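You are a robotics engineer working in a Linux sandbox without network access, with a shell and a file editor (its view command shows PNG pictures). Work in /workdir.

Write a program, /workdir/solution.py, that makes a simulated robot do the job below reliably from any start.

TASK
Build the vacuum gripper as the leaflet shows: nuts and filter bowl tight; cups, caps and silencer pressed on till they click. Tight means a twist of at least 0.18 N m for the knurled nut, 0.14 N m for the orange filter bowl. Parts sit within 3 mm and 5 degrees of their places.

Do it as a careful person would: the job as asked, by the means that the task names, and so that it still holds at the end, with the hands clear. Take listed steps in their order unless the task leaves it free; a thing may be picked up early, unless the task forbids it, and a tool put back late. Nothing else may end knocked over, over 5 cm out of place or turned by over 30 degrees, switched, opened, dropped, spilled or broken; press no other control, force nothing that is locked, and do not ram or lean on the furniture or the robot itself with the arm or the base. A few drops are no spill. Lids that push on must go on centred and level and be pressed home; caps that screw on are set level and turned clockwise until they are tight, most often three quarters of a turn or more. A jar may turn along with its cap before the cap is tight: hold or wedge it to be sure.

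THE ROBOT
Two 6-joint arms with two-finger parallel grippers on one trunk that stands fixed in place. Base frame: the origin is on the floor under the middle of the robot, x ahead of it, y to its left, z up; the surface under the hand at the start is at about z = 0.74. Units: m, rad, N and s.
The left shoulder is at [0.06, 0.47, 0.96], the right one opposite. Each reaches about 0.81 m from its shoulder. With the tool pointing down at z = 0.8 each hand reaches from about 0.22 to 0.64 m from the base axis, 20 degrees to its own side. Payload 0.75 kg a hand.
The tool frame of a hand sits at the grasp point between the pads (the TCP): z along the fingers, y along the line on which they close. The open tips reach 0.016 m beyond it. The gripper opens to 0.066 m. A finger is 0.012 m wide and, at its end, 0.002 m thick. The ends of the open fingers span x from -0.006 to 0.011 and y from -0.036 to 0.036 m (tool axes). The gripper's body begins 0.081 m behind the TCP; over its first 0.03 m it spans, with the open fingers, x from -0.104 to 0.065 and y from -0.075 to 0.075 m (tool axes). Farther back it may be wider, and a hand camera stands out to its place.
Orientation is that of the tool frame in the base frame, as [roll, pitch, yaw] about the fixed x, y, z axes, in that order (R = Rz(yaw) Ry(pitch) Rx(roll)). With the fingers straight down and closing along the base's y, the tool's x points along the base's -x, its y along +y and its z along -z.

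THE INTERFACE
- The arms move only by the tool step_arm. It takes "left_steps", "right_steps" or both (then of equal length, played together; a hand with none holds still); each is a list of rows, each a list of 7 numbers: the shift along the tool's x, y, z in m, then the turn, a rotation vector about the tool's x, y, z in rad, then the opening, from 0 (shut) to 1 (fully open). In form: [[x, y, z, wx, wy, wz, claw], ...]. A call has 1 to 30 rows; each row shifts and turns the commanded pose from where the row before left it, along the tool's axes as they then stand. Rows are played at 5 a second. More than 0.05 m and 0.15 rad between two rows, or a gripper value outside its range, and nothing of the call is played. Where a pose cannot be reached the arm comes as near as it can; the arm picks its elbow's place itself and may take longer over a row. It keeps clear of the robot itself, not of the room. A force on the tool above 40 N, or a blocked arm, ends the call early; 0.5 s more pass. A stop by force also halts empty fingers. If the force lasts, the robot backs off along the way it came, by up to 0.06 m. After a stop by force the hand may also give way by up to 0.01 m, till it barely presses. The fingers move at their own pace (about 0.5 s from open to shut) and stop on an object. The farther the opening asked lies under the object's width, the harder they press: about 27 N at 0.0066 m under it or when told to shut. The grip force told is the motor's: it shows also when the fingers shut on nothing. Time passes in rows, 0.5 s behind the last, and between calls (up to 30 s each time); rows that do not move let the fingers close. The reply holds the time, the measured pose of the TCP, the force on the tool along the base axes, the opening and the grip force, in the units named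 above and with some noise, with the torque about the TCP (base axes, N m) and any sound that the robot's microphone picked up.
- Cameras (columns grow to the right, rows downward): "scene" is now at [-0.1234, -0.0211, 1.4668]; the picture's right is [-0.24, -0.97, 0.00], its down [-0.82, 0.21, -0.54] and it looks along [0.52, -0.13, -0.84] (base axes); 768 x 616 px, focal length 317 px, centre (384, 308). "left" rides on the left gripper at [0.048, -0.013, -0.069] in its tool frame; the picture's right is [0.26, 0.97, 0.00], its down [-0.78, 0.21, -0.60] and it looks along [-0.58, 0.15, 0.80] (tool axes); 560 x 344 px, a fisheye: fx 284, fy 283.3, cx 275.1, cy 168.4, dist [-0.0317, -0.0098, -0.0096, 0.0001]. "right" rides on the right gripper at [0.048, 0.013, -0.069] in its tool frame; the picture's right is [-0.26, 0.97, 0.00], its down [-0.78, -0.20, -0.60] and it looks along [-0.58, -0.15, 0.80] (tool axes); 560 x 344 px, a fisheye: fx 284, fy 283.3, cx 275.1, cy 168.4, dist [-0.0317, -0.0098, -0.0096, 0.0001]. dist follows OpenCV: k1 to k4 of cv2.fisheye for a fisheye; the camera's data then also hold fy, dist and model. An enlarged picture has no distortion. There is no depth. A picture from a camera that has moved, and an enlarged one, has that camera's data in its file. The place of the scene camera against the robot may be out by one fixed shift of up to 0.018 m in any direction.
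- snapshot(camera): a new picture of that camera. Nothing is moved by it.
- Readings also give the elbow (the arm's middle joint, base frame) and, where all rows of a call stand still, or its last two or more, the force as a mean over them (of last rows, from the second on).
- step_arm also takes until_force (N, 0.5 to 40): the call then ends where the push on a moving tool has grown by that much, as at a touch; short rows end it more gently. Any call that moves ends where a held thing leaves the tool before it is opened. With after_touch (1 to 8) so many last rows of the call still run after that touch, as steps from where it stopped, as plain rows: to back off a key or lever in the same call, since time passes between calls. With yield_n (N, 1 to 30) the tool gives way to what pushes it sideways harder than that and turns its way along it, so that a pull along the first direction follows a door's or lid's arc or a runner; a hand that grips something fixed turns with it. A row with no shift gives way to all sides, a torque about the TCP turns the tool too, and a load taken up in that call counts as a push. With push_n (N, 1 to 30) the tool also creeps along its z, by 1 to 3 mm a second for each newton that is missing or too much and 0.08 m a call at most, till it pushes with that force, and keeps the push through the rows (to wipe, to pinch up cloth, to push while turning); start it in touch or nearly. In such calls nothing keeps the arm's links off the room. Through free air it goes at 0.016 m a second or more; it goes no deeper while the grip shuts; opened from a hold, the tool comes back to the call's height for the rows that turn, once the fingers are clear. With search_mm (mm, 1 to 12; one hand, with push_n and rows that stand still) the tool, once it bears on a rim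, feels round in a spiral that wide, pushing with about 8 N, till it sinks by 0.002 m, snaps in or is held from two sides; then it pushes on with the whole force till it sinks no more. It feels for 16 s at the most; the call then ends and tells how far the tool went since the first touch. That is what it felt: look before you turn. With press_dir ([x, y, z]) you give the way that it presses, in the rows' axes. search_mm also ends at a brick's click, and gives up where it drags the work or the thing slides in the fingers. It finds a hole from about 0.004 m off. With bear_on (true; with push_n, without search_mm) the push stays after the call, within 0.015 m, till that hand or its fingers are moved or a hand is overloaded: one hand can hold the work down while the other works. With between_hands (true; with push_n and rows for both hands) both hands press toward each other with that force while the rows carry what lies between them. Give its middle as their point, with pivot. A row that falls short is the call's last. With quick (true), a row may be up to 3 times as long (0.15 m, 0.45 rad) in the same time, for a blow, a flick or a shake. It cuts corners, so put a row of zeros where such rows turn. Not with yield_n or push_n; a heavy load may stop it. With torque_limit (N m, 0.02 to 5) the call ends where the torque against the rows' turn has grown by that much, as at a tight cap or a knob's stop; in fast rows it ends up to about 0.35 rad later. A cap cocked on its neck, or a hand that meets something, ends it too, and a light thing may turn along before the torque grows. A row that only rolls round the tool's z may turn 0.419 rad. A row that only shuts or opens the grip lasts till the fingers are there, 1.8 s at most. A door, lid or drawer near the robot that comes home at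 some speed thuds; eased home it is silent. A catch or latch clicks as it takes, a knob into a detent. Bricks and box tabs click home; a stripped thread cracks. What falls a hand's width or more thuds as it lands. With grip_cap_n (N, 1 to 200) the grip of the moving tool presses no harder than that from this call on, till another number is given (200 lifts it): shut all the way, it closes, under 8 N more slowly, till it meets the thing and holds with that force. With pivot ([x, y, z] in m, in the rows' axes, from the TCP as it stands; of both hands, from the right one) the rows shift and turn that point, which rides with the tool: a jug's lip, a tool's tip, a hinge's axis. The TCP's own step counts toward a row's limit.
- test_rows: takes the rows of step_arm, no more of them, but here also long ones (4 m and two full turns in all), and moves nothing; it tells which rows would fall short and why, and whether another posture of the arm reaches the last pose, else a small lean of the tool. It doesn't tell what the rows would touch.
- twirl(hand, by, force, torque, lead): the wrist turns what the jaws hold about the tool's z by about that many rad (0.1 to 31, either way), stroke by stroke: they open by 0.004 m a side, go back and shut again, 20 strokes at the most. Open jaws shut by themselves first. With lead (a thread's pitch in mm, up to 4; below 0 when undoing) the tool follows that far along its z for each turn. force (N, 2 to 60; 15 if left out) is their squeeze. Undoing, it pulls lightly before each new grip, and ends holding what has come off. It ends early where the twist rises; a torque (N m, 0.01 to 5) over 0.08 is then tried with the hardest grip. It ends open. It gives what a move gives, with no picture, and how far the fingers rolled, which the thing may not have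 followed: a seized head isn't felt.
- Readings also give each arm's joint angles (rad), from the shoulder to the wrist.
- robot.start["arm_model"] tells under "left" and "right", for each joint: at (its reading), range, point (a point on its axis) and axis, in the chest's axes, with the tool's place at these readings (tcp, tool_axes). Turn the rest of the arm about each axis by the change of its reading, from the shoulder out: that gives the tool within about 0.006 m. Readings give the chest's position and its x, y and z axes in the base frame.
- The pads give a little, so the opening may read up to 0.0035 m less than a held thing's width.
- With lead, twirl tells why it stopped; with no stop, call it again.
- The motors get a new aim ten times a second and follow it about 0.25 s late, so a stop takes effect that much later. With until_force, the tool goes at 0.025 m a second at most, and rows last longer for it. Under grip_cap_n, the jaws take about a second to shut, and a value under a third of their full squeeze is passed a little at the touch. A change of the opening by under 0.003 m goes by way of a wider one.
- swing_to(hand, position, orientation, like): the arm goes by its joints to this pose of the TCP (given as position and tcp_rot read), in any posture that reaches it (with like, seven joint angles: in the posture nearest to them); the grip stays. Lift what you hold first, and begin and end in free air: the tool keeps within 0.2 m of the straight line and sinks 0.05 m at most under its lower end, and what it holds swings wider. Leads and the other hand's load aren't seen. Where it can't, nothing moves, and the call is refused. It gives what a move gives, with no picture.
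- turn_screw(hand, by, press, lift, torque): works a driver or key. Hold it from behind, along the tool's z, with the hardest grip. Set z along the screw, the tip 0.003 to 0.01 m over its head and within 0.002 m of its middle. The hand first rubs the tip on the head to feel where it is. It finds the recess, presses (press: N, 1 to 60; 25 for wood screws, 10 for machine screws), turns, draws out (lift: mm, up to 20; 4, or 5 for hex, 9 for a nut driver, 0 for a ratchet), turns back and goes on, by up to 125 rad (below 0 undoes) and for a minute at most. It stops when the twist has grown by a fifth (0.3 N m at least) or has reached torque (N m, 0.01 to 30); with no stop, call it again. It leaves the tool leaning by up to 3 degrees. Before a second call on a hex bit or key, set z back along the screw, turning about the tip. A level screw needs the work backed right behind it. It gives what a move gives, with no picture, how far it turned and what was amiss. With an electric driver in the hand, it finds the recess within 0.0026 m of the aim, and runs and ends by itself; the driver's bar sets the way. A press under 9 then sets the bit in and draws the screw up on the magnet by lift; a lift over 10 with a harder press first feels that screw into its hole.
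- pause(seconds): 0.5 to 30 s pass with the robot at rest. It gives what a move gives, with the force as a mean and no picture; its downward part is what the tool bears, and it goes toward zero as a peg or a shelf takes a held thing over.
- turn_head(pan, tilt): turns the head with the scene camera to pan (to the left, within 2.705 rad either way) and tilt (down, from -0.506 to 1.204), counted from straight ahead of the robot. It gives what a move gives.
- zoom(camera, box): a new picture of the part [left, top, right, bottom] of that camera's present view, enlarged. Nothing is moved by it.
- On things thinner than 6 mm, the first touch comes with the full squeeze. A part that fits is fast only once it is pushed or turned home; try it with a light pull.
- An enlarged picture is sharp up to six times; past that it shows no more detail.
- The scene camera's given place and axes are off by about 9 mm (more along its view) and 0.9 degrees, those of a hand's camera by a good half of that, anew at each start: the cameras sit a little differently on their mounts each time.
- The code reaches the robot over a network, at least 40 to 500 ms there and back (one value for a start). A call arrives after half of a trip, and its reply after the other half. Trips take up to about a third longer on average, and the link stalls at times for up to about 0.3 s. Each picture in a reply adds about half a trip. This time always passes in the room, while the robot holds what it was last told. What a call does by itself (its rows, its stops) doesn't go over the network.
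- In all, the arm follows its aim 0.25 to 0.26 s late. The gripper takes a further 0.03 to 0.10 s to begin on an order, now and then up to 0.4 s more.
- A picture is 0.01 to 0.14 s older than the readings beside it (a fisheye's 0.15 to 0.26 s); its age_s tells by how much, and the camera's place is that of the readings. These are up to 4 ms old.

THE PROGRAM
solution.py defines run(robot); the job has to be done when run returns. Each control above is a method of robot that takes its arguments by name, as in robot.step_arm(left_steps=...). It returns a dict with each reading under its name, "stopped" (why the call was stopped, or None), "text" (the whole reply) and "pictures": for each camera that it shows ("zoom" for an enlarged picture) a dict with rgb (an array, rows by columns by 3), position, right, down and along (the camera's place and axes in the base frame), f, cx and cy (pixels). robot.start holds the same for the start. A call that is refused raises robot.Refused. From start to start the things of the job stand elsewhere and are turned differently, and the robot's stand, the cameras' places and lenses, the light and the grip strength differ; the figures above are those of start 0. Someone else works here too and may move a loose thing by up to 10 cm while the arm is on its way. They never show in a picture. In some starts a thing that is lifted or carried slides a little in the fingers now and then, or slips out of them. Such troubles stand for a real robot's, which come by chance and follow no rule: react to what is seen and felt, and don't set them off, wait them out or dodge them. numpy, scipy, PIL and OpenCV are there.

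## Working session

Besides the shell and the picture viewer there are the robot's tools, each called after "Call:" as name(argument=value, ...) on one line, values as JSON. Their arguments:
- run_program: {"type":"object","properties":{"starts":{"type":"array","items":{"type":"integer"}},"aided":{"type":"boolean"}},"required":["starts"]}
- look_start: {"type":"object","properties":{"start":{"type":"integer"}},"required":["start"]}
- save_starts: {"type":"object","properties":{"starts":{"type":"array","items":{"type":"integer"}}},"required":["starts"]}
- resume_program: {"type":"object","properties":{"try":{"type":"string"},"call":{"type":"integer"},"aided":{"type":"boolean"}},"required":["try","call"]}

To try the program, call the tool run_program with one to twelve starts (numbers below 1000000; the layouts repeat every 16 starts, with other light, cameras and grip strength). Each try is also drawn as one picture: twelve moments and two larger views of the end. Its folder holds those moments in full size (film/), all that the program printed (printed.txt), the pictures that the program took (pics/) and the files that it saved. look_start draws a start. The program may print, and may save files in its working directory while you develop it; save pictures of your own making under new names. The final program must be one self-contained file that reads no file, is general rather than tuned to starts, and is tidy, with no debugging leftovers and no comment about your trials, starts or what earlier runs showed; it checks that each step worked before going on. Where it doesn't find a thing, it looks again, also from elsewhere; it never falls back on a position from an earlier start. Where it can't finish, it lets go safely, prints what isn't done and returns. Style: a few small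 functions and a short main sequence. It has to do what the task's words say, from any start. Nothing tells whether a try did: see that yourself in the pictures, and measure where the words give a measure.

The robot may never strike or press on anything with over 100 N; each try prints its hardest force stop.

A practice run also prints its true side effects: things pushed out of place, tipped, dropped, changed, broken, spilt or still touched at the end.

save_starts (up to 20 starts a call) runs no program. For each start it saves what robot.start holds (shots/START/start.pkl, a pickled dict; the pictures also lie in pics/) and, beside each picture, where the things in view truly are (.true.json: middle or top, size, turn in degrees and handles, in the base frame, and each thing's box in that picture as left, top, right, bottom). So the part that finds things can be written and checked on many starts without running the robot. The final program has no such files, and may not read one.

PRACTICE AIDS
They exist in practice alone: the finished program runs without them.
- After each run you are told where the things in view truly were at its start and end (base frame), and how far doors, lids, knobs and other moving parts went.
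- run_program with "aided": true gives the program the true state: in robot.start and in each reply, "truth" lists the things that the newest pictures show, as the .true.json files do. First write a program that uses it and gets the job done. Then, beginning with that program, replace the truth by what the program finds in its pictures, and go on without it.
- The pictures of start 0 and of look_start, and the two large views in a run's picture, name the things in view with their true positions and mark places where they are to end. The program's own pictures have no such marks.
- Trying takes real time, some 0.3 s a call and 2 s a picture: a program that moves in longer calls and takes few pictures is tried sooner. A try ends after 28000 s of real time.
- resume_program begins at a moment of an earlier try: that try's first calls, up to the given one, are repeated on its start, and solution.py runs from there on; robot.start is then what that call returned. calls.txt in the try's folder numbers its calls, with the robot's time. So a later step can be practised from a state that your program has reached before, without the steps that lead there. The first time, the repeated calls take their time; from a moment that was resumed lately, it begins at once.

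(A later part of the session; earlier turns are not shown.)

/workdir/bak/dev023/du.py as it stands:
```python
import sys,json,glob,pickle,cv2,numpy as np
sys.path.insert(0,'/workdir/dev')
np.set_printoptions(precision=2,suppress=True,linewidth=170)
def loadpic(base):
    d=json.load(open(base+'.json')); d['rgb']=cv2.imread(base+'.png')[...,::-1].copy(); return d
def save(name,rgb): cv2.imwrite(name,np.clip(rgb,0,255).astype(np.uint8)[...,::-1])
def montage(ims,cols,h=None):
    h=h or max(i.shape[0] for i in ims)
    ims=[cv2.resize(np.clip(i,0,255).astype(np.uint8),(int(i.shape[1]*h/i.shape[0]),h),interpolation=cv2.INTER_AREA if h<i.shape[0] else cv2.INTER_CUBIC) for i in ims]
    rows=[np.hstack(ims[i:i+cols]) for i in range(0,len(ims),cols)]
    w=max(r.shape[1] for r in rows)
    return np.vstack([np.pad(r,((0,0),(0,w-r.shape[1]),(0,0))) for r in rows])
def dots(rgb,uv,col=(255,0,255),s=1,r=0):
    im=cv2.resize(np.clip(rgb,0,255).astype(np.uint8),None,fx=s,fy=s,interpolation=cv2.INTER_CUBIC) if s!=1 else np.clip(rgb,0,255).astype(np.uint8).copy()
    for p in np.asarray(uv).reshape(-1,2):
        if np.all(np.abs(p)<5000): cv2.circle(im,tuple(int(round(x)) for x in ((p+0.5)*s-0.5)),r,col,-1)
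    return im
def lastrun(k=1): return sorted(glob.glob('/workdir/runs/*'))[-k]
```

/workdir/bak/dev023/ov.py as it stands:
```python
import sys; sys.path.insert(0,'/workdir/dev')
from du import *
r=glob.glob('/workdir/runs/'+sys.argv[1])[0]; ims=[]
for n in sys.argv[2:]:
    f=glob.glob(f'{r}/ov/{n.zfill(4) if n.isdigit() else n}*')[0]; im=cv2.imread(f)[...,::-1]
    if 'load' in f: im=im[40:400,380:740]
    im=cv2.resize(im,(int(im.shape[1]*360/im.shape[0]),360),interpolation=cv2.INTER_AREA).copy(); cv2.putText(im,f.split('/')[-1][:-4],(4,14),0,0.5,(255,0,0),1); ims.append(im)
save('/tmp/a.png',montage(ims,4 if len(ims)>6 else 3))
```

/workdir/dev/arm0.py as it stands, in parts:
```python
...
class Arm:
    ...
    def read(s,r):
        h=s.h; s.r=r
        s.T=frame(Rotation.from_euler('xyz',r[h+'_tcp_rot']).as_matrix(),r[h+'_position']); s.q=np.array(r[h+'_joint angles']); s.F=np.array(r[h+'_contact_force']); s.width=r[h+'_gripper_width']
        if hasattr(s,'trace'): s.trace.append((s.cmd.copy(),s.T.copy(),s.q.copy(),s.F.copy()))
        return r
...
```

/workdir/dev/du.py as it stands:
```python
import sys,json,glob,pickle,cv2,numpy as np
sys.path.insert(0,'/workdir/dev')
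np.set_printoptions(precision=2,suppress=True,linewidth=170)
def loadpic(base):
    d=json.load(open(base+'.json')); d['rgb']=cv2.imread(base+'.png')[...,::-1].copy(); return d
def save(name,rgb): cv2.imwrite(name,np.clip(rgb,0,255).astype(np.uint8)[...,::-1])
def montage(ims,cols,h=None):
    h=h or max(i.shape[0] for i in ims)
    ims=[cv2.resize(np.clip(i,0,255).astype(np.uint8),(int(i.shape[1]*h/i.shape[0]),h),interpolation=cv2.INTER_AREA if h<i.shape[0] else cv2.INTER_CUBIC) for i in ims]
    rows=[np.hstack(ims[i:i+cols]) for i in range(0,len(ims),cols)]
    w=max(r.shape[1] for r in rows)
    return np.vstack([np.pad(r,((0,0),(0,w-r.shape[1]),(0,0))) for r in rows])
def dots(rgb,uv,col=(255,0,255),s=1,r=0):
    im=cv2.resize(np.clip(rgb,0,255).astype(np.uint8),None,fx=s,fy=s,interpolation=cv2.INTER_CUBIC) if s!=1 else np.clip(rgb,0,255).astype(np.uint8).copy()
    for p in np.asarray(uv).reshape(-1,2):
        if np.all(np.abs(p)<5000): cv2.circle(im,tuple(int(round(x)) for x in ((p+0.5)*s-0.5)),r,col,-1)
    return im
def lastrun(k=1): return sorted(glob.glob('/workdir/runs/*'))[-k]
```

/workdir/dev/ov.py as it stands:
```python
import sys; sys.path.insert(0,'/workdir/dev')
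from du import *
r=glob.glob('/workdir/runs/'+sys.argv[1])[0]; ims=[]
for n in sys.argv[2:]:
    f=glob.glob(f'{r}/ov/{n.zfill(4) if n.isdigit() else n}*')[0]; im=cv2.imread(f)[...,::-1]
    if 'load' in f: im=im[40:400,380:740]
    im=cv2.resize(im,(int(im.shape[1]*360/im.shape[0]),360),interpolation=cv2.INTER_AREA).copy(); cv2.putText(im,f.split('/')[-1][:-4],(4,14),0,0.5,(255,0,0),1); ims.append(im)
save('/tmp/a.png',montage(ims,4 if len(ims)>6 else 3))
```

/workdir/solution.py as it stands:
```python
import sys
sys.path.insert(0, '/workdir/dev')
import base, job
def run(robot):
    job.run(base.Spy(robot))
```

```bash
cd /workdir; f(){ grep -v '^ *File\|^ *~\|^ *return\|^ *raise\|^arm.T\|^$\|plate slid' runs/023_start$1/log.txt; }; f 1 | awk '/^TROUBLE 195/{f=1} f' | head -14 | cut -c1-230; echo ...; f 1 | awk '/^15[0-9][0-9] .* cup/{f=1} f' | grep -v "plate view\|fitted.*False" | tail -52 | cut -c1-330; python3 dev/ov.py 023_start1 0126 0136 0137 0156 | head -3; ls runs/023_start1/ov | head -50 | tr '\n' ' '
```

```text
TROUBLE 195 there is no hold on the filter cartridge 
stock 0 16 [('spacer', (0.54, 0.96), 0.07)]
  sweep 0.0 17
209 451 filter cartridge right -0.7 final [-31.49   0.41] [-28.  -0.] 26.4
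  part view 0.89 [-1.23 -2.86  0.65] [-0.2   0.17  0.96] [-0.13  0.28  0.95] | true foot [-29.95  -0.92   2.  ] err [ 1.31  0.08 -0.09] tilt 15 yaw -105.0
  straddle (-1.3 0.2 2.2) (-0.4 0.9 -9.7 9.8 3) (-1.0 0.0 -4.8 2.8 4) (-0.3 -0.1 3.7 -2.0 3)
  width 0.0124 held [0.63 0.29 8.01]
  load view [0.47 0.48 0.37] [ 0.22 -0.08  2.29] [-0.01  0.   -0.01]
  plate view 0.92 [-0.15  0.04  0.29] [ 0.57 -0.06  0.14]
  moved 0.13
  over seat [-27.4  -1.4  19.7] | true foot [-26.95  -0.92  22.  ] err [-0.43 -0.42 -2.31] tilt 3 yaw -102.0
  enter (-1.0 0.7 -13.9 14.7 3) (-0.9 -0.7 -12.9 11.7 4) (0.8 -0.2 -7.9 8.7 3) (0.8 -0.2 -6.4 5.7 4) (0.5 -0.0 -3.3 2.7 4) (-0.4 -0.1 -1.7 -0.3 5) (-0.2 0.2 -0.6 -2.0 3)
  home [-0.69 -0.34  1.99]  (0.5 0.3 -2.1 0.4 4) (0.3 0.1 -1.0 -1.7 6) (-0.5 -0.3 -1.1 -2.8 8) (-0.6 -0.3 -1.0 -3.8 8) (-0.7 -0.3 -1.0 -4.8 10)
  plate view 0.8 [-0.26 -0.11 -0.27] [ 0.25 -0.2  -0.13]
...
  over seat [ 73.1 -38.2  46.6] | true foot [ 74.07 -36.86  48.  ] err [-1.01 -1.31 -1.4 ] tilt 11 yaw -99.0
  enter (1.3 0.2 -6.2 9.6 -3) (1.5 -0.3 -6.3 6.6 -2) (0.0 -0.9 -5.4 3.6 6) (-0.4 -1.0 -5.3 0.6 9) (-1.3 -1.7 -5.3 -2.4 12)
  NOT IN [-1.28 -1.73 -9.32]
  moved 0.34
  over seat [ 75.9 -36.7  48. ] | true foot [ 76.07 -35.85  49.  ] err [-0.18 -0.96 -1.01] tilt 12 yaw -99.0
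  enter (-0.1 1.3 -9.2 11.0 1) (-0.5 0.3 -6.2 8.0 1) (-0.9 0.1 -5.0 5.0 -0) (-1.3 -0.5 -4.8 2.0 10) (-1.6 -0.8 -4.8 -1.0 8) (-2.7 -1.5 -4.2 -4.0 11)
  NOT IN [-2.7  -1.49 -8.22]
  moved 0.53
  load view [0.31 0.29 0.54] [-5.65  0.42 -1.75] [  0.03 -12.96   0.01]
  over seat [ 76.2 -39.3  48.2] | true foot [ 75.07 -33.86  49.  ] err [ 0.47 -2.7  -1.15] tilt 14 yaw -99.0
  enter (0.4 -0.8 -9.6 11.1 -4) (0.1 0.5 -8.4 8.1 -2) (0.5 1.4 -5.5 5.1 5) (-0.9 -0.1 -5.4 2.1 7) (-1.5 -0.5 -5.1 -0.9 8) (-1.8 -1.2 1.0 -3.9 6)
  home [-3.37 -1.77  1.09]  (0.1 -1.1 -12.5 11.0 2) (0.1 -1.1 -12.2 9.0 5) (-0.2 -1.1 -11.8 7.0 8) (-0.4 -1.1 -11.0 5.0 9) (-0.5 -1.0 -10.3 3.0 12) (-0.6 -1.1 -9.5 1.0 12) (-1.8 -1.5 -9.0 -1.0 13) (-1.9 -1.5 -9.0 -3.0 14) (-2.3 -1.5 -8.9 -5.0 16) (-3.4 -1.8 -8.9 -7.0 17)
  seat view 0.89 [-0.02 -0.35 -0.37] | true foot [ 74.07 -35.86  30.  ] err [ 1.34 -2.16 -0.37] tilt 0 yaw -101.0
TROUBLE 1606 the cup is not down on its seat 
  fitted filter bowl True 0.76
  fitted nut True 0.99
  fitted nut True 0.68
  fitted cap True 0.85
  fitted cap True 0.84
  fitted silencer True 0.93
  fitted cup True 0.77
  fitted cup True 0.78
stock 15 2 [('cup', 0, 1.0)]
1617 2810 cup right -0.6 final [ 290.81 -114.38] [-75. -38.] 0.9
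  part view 0.74 [-2.79 -1.09  0.37] [ 0. -0.  1.] [ 0. -0.  1.] | true foot [ 290.12 -111.72  -18.  ] err [ 1.75 -5.46 -0.08] tilt 0 yaw 172.0
  straddle (1.0 1.4 2.2) (1.3 1.1 -8.7 9.8 4) (-0.5 -0.3 -1.8 2.8 4) (0.7 -0.2 0.6 1.0 3)
  width 0.038 held [ 0.05 -0.2  10.88]
  load view [0.86 0.8  0.7 ] [ 0.09 -0.19  0.15] [-0.02 -0.01 -0.01]
  moved 0.12
  over seat [-74.4 -36.6  45.1] | true foot [-75.93 -33.95  45.  ] err [ 1.41 -2.6   0.12] tilt 0 yaw -68.0
  enter (-0.0 0.0 -6.9 8.2 -5) (-0.1 -0.4 -5.3 5.2 1) (-0.1 -0.4 -4.9 2.2 7) (0.5 0.1 0.3 -0.8 4)
   # 1641 step_arm {}  | heard: snap
  home [ 0.18  0.03 -0.07] heard: snap (0.4 0.2 -12.4 11.7 2) (0.2 0.0 -11.2 9.7 5) (0.1 -0.2 -11.1 7.7 7) (0.2 0.0 -10.1 5.7 9)
1644 2862 cup right -0.2 final [ 75.18 -37.99] [ 75. -38.] 1.4
  part view 0.89 [-1.39 -0.13 -0.24] [ 0. -0.  1.] [ 0. -0.  1.] | true foot [ 74.07 -35.86  30.  ] err [ 1.24 -3.52 -0.22] tilt 0 yaw -101.0
  straddle (-0.9 1.3 0.2) (-0.7 1.0 -11.6 11.8 3) (-0.1 -0.3 -4.1 4.8 4) (0.3 -0.2 -0.8 0.6 4) (0.3 0.1 1.5 -0.4 2)
  width 0.0382 held [0.04 0.05 9.92]
  load view [0.84 0.79 0.69] [ 0.18 -0.2  -0.03] [-0.01  0.01 -0.  ]
  moved 0.01
  over seat [ 73.4 -35.6  53.5] | true foot [ 72.07 -32.86  54.  ] err [ 1.36 -2.87 -0.49] tilt 1 yaw -101.0
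  enter (0.0 0.8 -14.4 16.5 -3) (0.3 -0.8 -13.1 13.5 2) (-0.6 -1.1 -13.2 10.5 3) (1.7 2.1 -5.3 7.5 1) (0.3 0.5 -3.4 4.5 2) (-0.2 0.3 -1.6 1.5 1) (0.2 0.5 -0.2 -0.2 1)
   # 1670 step_arm {}  | heard: snap
  home [0.12 0.54 0.46] heard: snap (-0.1 0.4 -10.9 12.2 3) (-0.3 0.3 -10.6 10.2 6) (0.1 0.5 -9.5 8.2 9)
  fitted filter bowl True 0.77
  fitted cap True 0.85
  fitted cap True 0.86
  fitted silencer True 0.94
  fitted cup True 0.78
  fitted cup True 0.79
  fitted cup True 0.72
  fitted cup True 0.72
stock 17 0 []
0014_plate.jpg 0017_plate.jpg 0020_plate.jpg 0023_plate.jpg 0027_plate.jpg 0030_plate.jpg 0035_plate.jpg 0038_plate.jpg 0041_plate.jpg 0044_plate.jpg 0048_plate.jpg 0051_plate.jpg 0061_stock.jpg 0064_part.jpg 0073_load.jpg 0091_part.jpg 0101_load.jpg 0106_load.jpg 0106_plate.jpg 0124_plate.jpg 0126_seat.jpg 0137_stock.jpg 0141_part.jpg 0144_part.jpg 0154_stock.jpg 0163_part.jpg 0166_part.jpg 0176_stock.jpg 0180_part.jpg 0191_stock.jpg 0195_part.jpg 0206_stock.jpg 0213_part.jpg 0222_load.jpg 0225_plate.jpg 0242_plate.jpg 0244_seat.jpg 0250_part.jpg 0258_load.jpg 0261_plate.jpg 0276_plate.jpg 0296_plate.jpg 0298_seat.jpg 0304_plate.jpg 0306_seat.jpg 0403_plate.jpg 0405_seat.jpg 0410_part.jpg 0420_load.jpg 0425_plate.jpg Traceback (most recent call last):
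  File "/workdir/dev/ov.py", line 5, in <module>
    f=glob.glob(f'{r}/ov/{n.zfill(4) if n.isdigit() else n}*')[0]; im=cv2.imread(f)[...,::-1]
      ~~~~~~~~~~~~~~~~~~~~~~~~~~~~~~~~~~~~~~~~~~~~~~~~~~~~~~~~^^^
IndexError: list index out of range
```

```bash
cd /workdir; grep -h -o "heard.*" runs/023_start*/log.txt | cut -c1-30 | sed 's/ (.*//' | sort | uniq -c; python3 - <<'E'
import re,numpy as np
for s in (0,1,3,10):
    L=open(f'runs/023_start{s}/log.txt').read().split('\n'); print('==',s); buf=[]
    for l in L:
        if re.match(r'\d+ \d+ ',l) and 'screw' not in l: head=l[:44]; buf=[]
        if 'load view' in l or 'moved' in l: buf.append(' '.join(l.split()).replace('load view','LV'))
        if 'over seat' in l and 'true' in l:
            e=np.array(re.search(r'err \[(.*?)\]',l)[1].split(),float); t=float(l.split('tilt')[1].split()[0])
            big=any(float(x.split()[1])>.4 for x in buf if x.startswith('moved'))
            if np.abs(e).max()>2.6 or t>2 or big: print(head,'|',' '.join(b[:75] for b in buf),'| err',e,'tilt',t)
            buf=[]
        if 'NOT IN' in l: print('     ',head,l)
E
```

```text
     55 heard: snap
      1 heard: snap 
== 0
320 607 spacer right 0.0 final [ -33.91 -186 | LV [0.66 0.61 0.51] [-0.21 -0.11 -0.12] [-0.01 0. -0. ] moved 0.77 LV [0.69 0.65 0.56] [0.53 0.1 0.54] [ 0.01 -0.01 0. ] | err [ 0.9  -0.19  1.81] tilt 0.0
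357 665 spacer right -0.4 final [  14.11 -13 | LV [0.84 0.77 0.57] [ 0.17 -0.12 -0.06] [-0.01 -0. -0. ] moved 0.45 LV [0.87 0.86 0.76] [ 0.07 -0.05 -0.09] [-0. 0. -0.] | err [ 0.8  -0.48  0.48] tilt 0.0
== 1
85 166 filter cartridge left -0.5 final [-45 | LV [0.84 0.69 0.58] [-0.23 0.21 -0.12] [0.01 0.01 0.01] moved 0.7 LV [0.57 0.61 0.55] [-2.61 0.1 2.89] [ 0.01 -0. 0.01] | err [-0.75 -1.   -4.47] tilt 0.0
209 451 filter cartridge right -0.7 final [- | LV [0.47 0.48 0.37] [ 0.22 -0.08 2.29] [-0.01 0. -0.01] moved 0.13 | err [-0.43 -0.42 -2.31] tilt 3.0
      244 506 filter bowl left -0.5 final [-340.1    NOT IN [-1.88  2.03 -8.14]
604 1100 spacer left -0.8 final [-130.25 -12 | LV [0.64 0.57 0.48] [0.48 0.09 0.09] [ 0. -0.02 0.01] moved 0.33 | err [-0.38  0.29 -0.51] tilt 180.0
      1393 2470 silencer right -0.4 final [ 182.17   NOT IN [-2.   -2.3  -8.86]
      1427 2524 cup right 0.4 final [336.23  80.67   NOT IN [-0.66 -1.86 -9.01]
1427 2524 cup right 0.4 final [336.23  80.67 | moved 0.53 LV [0.43 0.43 0.41] [ 0.44 -0.03 0.38] [-0.01 0.03 0.01] | err [ 0.45 -1.16 -1.15] tilt 4.0
1502 2656 cup right -0.1 final [340.52 -26.8 | LV [0.5 0.43 0.33] [ 0.04 -0.08 0.19] [-0.02 -0. -0. ] moved 0.05 | err [-0.88 -2.46 -1.24] tilt 6.0
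      1502 2656 cup right -0.1 final [340.52 -26.8   NOT IN [-0.96 -0.8  -8.98]
1502 2656 cup right -0.1 final [340.52 -26.8 | moved 0.08 | err [-0.06 -2.47 -1.01] tilt 7.0
      1502 2656 cup right -0.1 final [340.52 -26.8   NOT IN [-2.29 -0.74 -8.81]
1502 2656 cup right -0.1 final [340.52 -26.8 | moved 0.4 | err [-0.26 -1.81 -1.41] tilt 7.0
      1502 2656 cup right -0.1 final [340.52 -26.8   NOT IN [-2.88 -1.77 -8.71]
1502 2656 cup right -0.1 final [340.52 -26.8 | moved 0.6 LV [0.42 0.34 0.35] [-0.1 0.09 0.05] [ 0.01 -0.01 0. ] | err [-0.73 -1.59 -0.91] tilt 9.0
      1502 2656 cup right -0.1 final [340.52 -26.8   NOT IN [-1.07 -1.24 -9.29]
1502 2656 cup right -0.1 final [340.52 -26.8 | moved 0.05 | err [-0.52 -0.62 -1.28] tilt 10.0
      1502 2656 cup right -0.1 final [340.52 -26.8   NOT IN [-1.12 -1.75 -9.  ]
1502 2656 cup right -0.1 final [340.52 -26.8 | moved 0.13 | err [-1.01 -1.31 -1.4 ] tilt 11.0
      1502 2656 cup right -0.1 final [340.52 -26.8   NOT IN [-1.28 -1.73 -9.32]
1502 2656 cup right -0.1 final [340.52 -26.8 | moved 0.34 | err [-0.18 -0.96 -1.01] tilt 12.0
      1502 2656 cup right -0.1 final [340.52 -26.8   NOT IN [-2.7  -1.49 -8.22]
1502 2656 cup right -0.1 final [340.52 -26.8 | moved 0.53 LV [0.31 0.29 0.54] [-5.65 0.42 -1.75] [ 0.03 -12.96 0.01] | err [ 0.47 -2.7  -1.15] tilt 14.0
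1644 2862 cup right -0.2 final [ 75.18 -37.9 | LV [0.84 0.79 0.69] [ 0.18 -0.2 -0.03] [-0.01 0.01 -0. ] moved 0.01 | err [ 1.36 -2.87 -0.49] tilt 1.0
== 3
      61 123 filter cartridge left -0.3 final [-36   NOT IN [-1.27  0.88 -7.04]
61 123 filter cartridge left -0.3 final [-36 | moved 0.28 | err [ 0.59 -0.4  -0.29] tilt 5.0
      104 200 filter bowl left 0.4 final [-299.02    NOT IN [-0.63  2.05 -7.4 ]
      1062 2048 cap right 0.4 final [342.86  12.76   NOT IN [-2.95 -1.49 -9.28]
1062 2048 cap right 0.4 final [342.86  12.76 | moved 0.34 | err [ 0.49 -1.25  1.07] tilt 5.0
      1127 2157 silencer right -0.2 final [308.81    NOT IN [-1.77 -1.68 -9.21]
== 10
      60 102 filter cartridge left 0.5 final [-237   NOT IN [-1.54  1.6  -6.65]
      60 102 filter cartridge left 0.5 final [-237   NOT IN [-0.58  0.77 -7.58]
60 102 filter cartridge left 0.5 final [-237 | moved 0.13 | err [-0.75 -0.56  0.34] tilt 3.0
      1087 1686 cup right -0.1 final [176.19  92.5   NOT IN [-1.48 -2.63 -9.1 ]
1087 1686 cup right -0.1 final [176.19  92.5 | moved 0.32 | err [ 0.13 -1.26 -0.26] tilt 4.0
```

```bash
cd /workdir; grep -A8 "^1502 " runs/023_start1/log.txt | cut -c1-250; ls runs/023_start1/ov | grep -E "^(15|010)" | tr '\n' ' '; python3 dev/ov.py 023_start1 0101_load 0106_load 0126_seat $(ls runs/023_start1/ov | grep -E "^15.*(load|part)" | sed 's/.jpg//' | head -5)
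```

```text
1502 2656 cup right -0.1 final [340.52 -26.81] [ 75. -38.] 0.0
  part view 0.83 [-1.11 -0.05  0.07] [ 0. -0.  1.] [0. 0. 1.] | true foot [340.06 -25.69 -18.  ] err [ 0.5  -2.23 -0.41] tilt 0 yaw -152.0
  straddle (1.8 1.0 2.1) (1.1 0.7 1.3) (0.2 0.9 -11.5 10.7 4) (-1.0 1.2 -3.4 3.7 4) (-0.5 -1.0 -0.1 0.3 3)
  width 0.038 held [ 0.6   1.48 11.31]
  load view [0.5  0.43 0.33] [ 0.04 -0.08  0.19] [-0.02 -0.   -0.  ]
  plate view 0.84 [ 0.68 -0.4   0.25] [ 0.23  0.05 -0.19]
  moved 0.05
  over seat [ 73.2 -38.3  54.8] | true foot [ 74.07 -35.86  56.  ] err [-0.88 -2.46 -1.24] tilt 6 yaw -99.0
  enter (1.1 -0.1 -15.6 17.8 3) (0.2 0.3 -13.5 14.8 2) (-0.5 -0.2 -10.2 11.8 3) (0.4 0.6 -5.3 8.8 5) (-0.9 -0.6 -6.3 5.8 1) (-0.6 -0.3 -5.3 2.8 7) (-0.7 -0.4 -5.2 -0.2 10) (-1.0 -0.8 -5.0 -3.2 13)
0101_load.jpg 0106_load.jpg 0106_plate.jpg 1508_part.jpg 1518_load.jpg 1521_plate.jpg 1532_plate.jpg 1540_plate.jpg 1549_load.jpg 1549_plate.jpg 1557_plate.jpg 1566_plate.jpg 1574_plate.jpg 1583_load.jpg 1583_plate.jpg 
```

View /tmp/a.png

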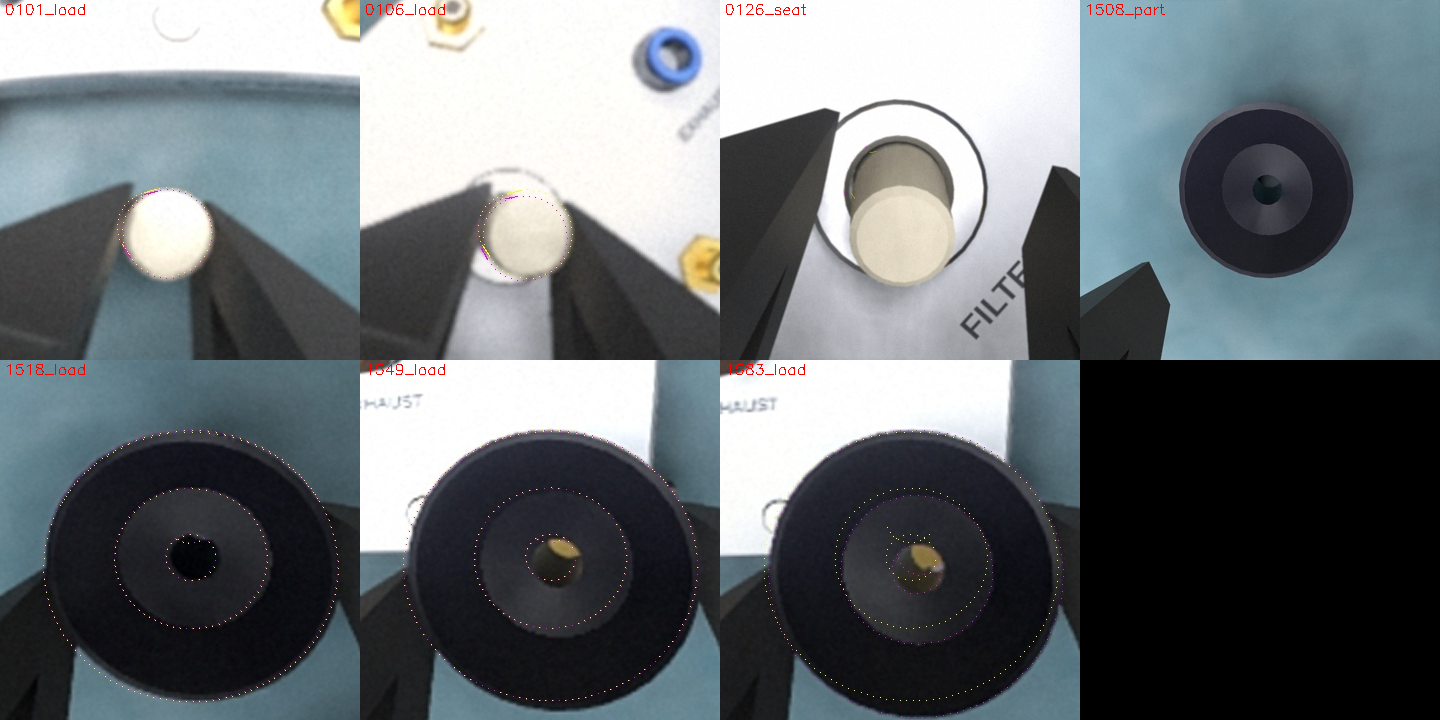

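```bash
cd /workdir; grep -n "spacer" runs/023_start1/log.txt | grep -v fitted | cut -c1-110; ls runs/023_start1/ov | grep -E "^0[456]" | grep -v plate | tr '\n' ' '
```

```text
19:stock 0 17 [('spacer', (0.54, 0.96), 0.07)]
42:stock 0 17 [('spacer', (0.54, 0.94), 0.07), ('filter cartridge', (0.39, 0.57), 0.06)]
49:stock 0 16 [('spacer', (0.54, 0.96), 0.07)]
57:stock 0 17 [('spacer', (0.54, 0.97), 0.07), ('filter cartridge', (0.42, 0.52), 0.04)]
62:stock 0 17 [('spacer', (0.54, 0.96), 0.07), ('filter cartridge', (0.42, 0.52), 0.05)]
67:stock 0 16 [('spacer', (0.54, 0.96), 0.07)]
123:405 751 spacer left -0.5 final [-370.94   47.94] [-75.  38.] 2.5
135:TROUBLE 446 the spacer is not down on its seat 
139:stock 3 14 [('spacer', (0.54, 0.96), 0.07)]
140:456 828 spacer left 0.0 relay [-257.13    8.26] [-130.  -127.5] 6.9
147:482 877 spacer right -0.5 final [-128.52 -126.34] [75. 38.] 2.7
159:525 950 spacer left -0.3 final [-280.1   106.07] [-75. -38.] 1.9
171:571 1029 spacer left 2.2 relay [-187.81  133.93] [-133.94 -120.54] 10.2
178:597 1080 spacer right 0.9 final [-129.16 -126.88] [ 75. -38.] 3.7
180:604 1100 spacer left -0.8 final [-130.25 -126.17] [ 75. -38.] 4.1
0405_seat.jpg 0410_part.jpg 0420_load.jpg 0446_seat.jpg 0456_stock.jpg 0460_part.jpg 0470_load.jpg 0489_part.jpg 0498_load.jpg 0525_seat.jpg 0531_part.jpg 0542_load.jpg 0571_seat.jpg 0575_part.jpg 0585_load.jpg 0604_part.jpg 0611_part.jpg 0620_load.jpg 0641_seat.jpg 0648_part.jpg 0659_load.jpg 0679_seat.jpg 0684_seat.jpg 
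```

```bash
cd /workdir; ls; wc -l dev/*.py; cat chk.sh
```

```text
bak
chk.sh
dev
pics
runs
shots
solution.py
start0
    16 dev/align.py
   247 dev/arm.py
    46 dev/arm0.py
    38 dev/ba.py
    36 dev/ba_finger.py
    38 dev/ba_finger2.py
    48 dev/ba_parts.py
    63 dev/ba_plate.py
    45 dev/base.py
   111 dev/bench.py
    18 dev/du.py
    40 dev/exp_job1.py
    94 dev/exp_job2.py
    23 dev/feas.py
    73 dev/fit.py
   231 dev/geo.py
   258 dev/job.py
    19 dev/kin.py
   179 dev/look.py
   114 dev/model.py
     8 dev/ov.py
    96 dev/plan.py
   120 dev/sight.py
   165 dev/survey.py
     9 dev/tback.py
    14 dev/tmove.py
    14 dev/trueplates.py
    35 dev/tsurvey.py
  2198 total
cd /tmp && python3 -c "
import runpy; runpy.run_path('/workdir/solution.py'); print('ok')"
```

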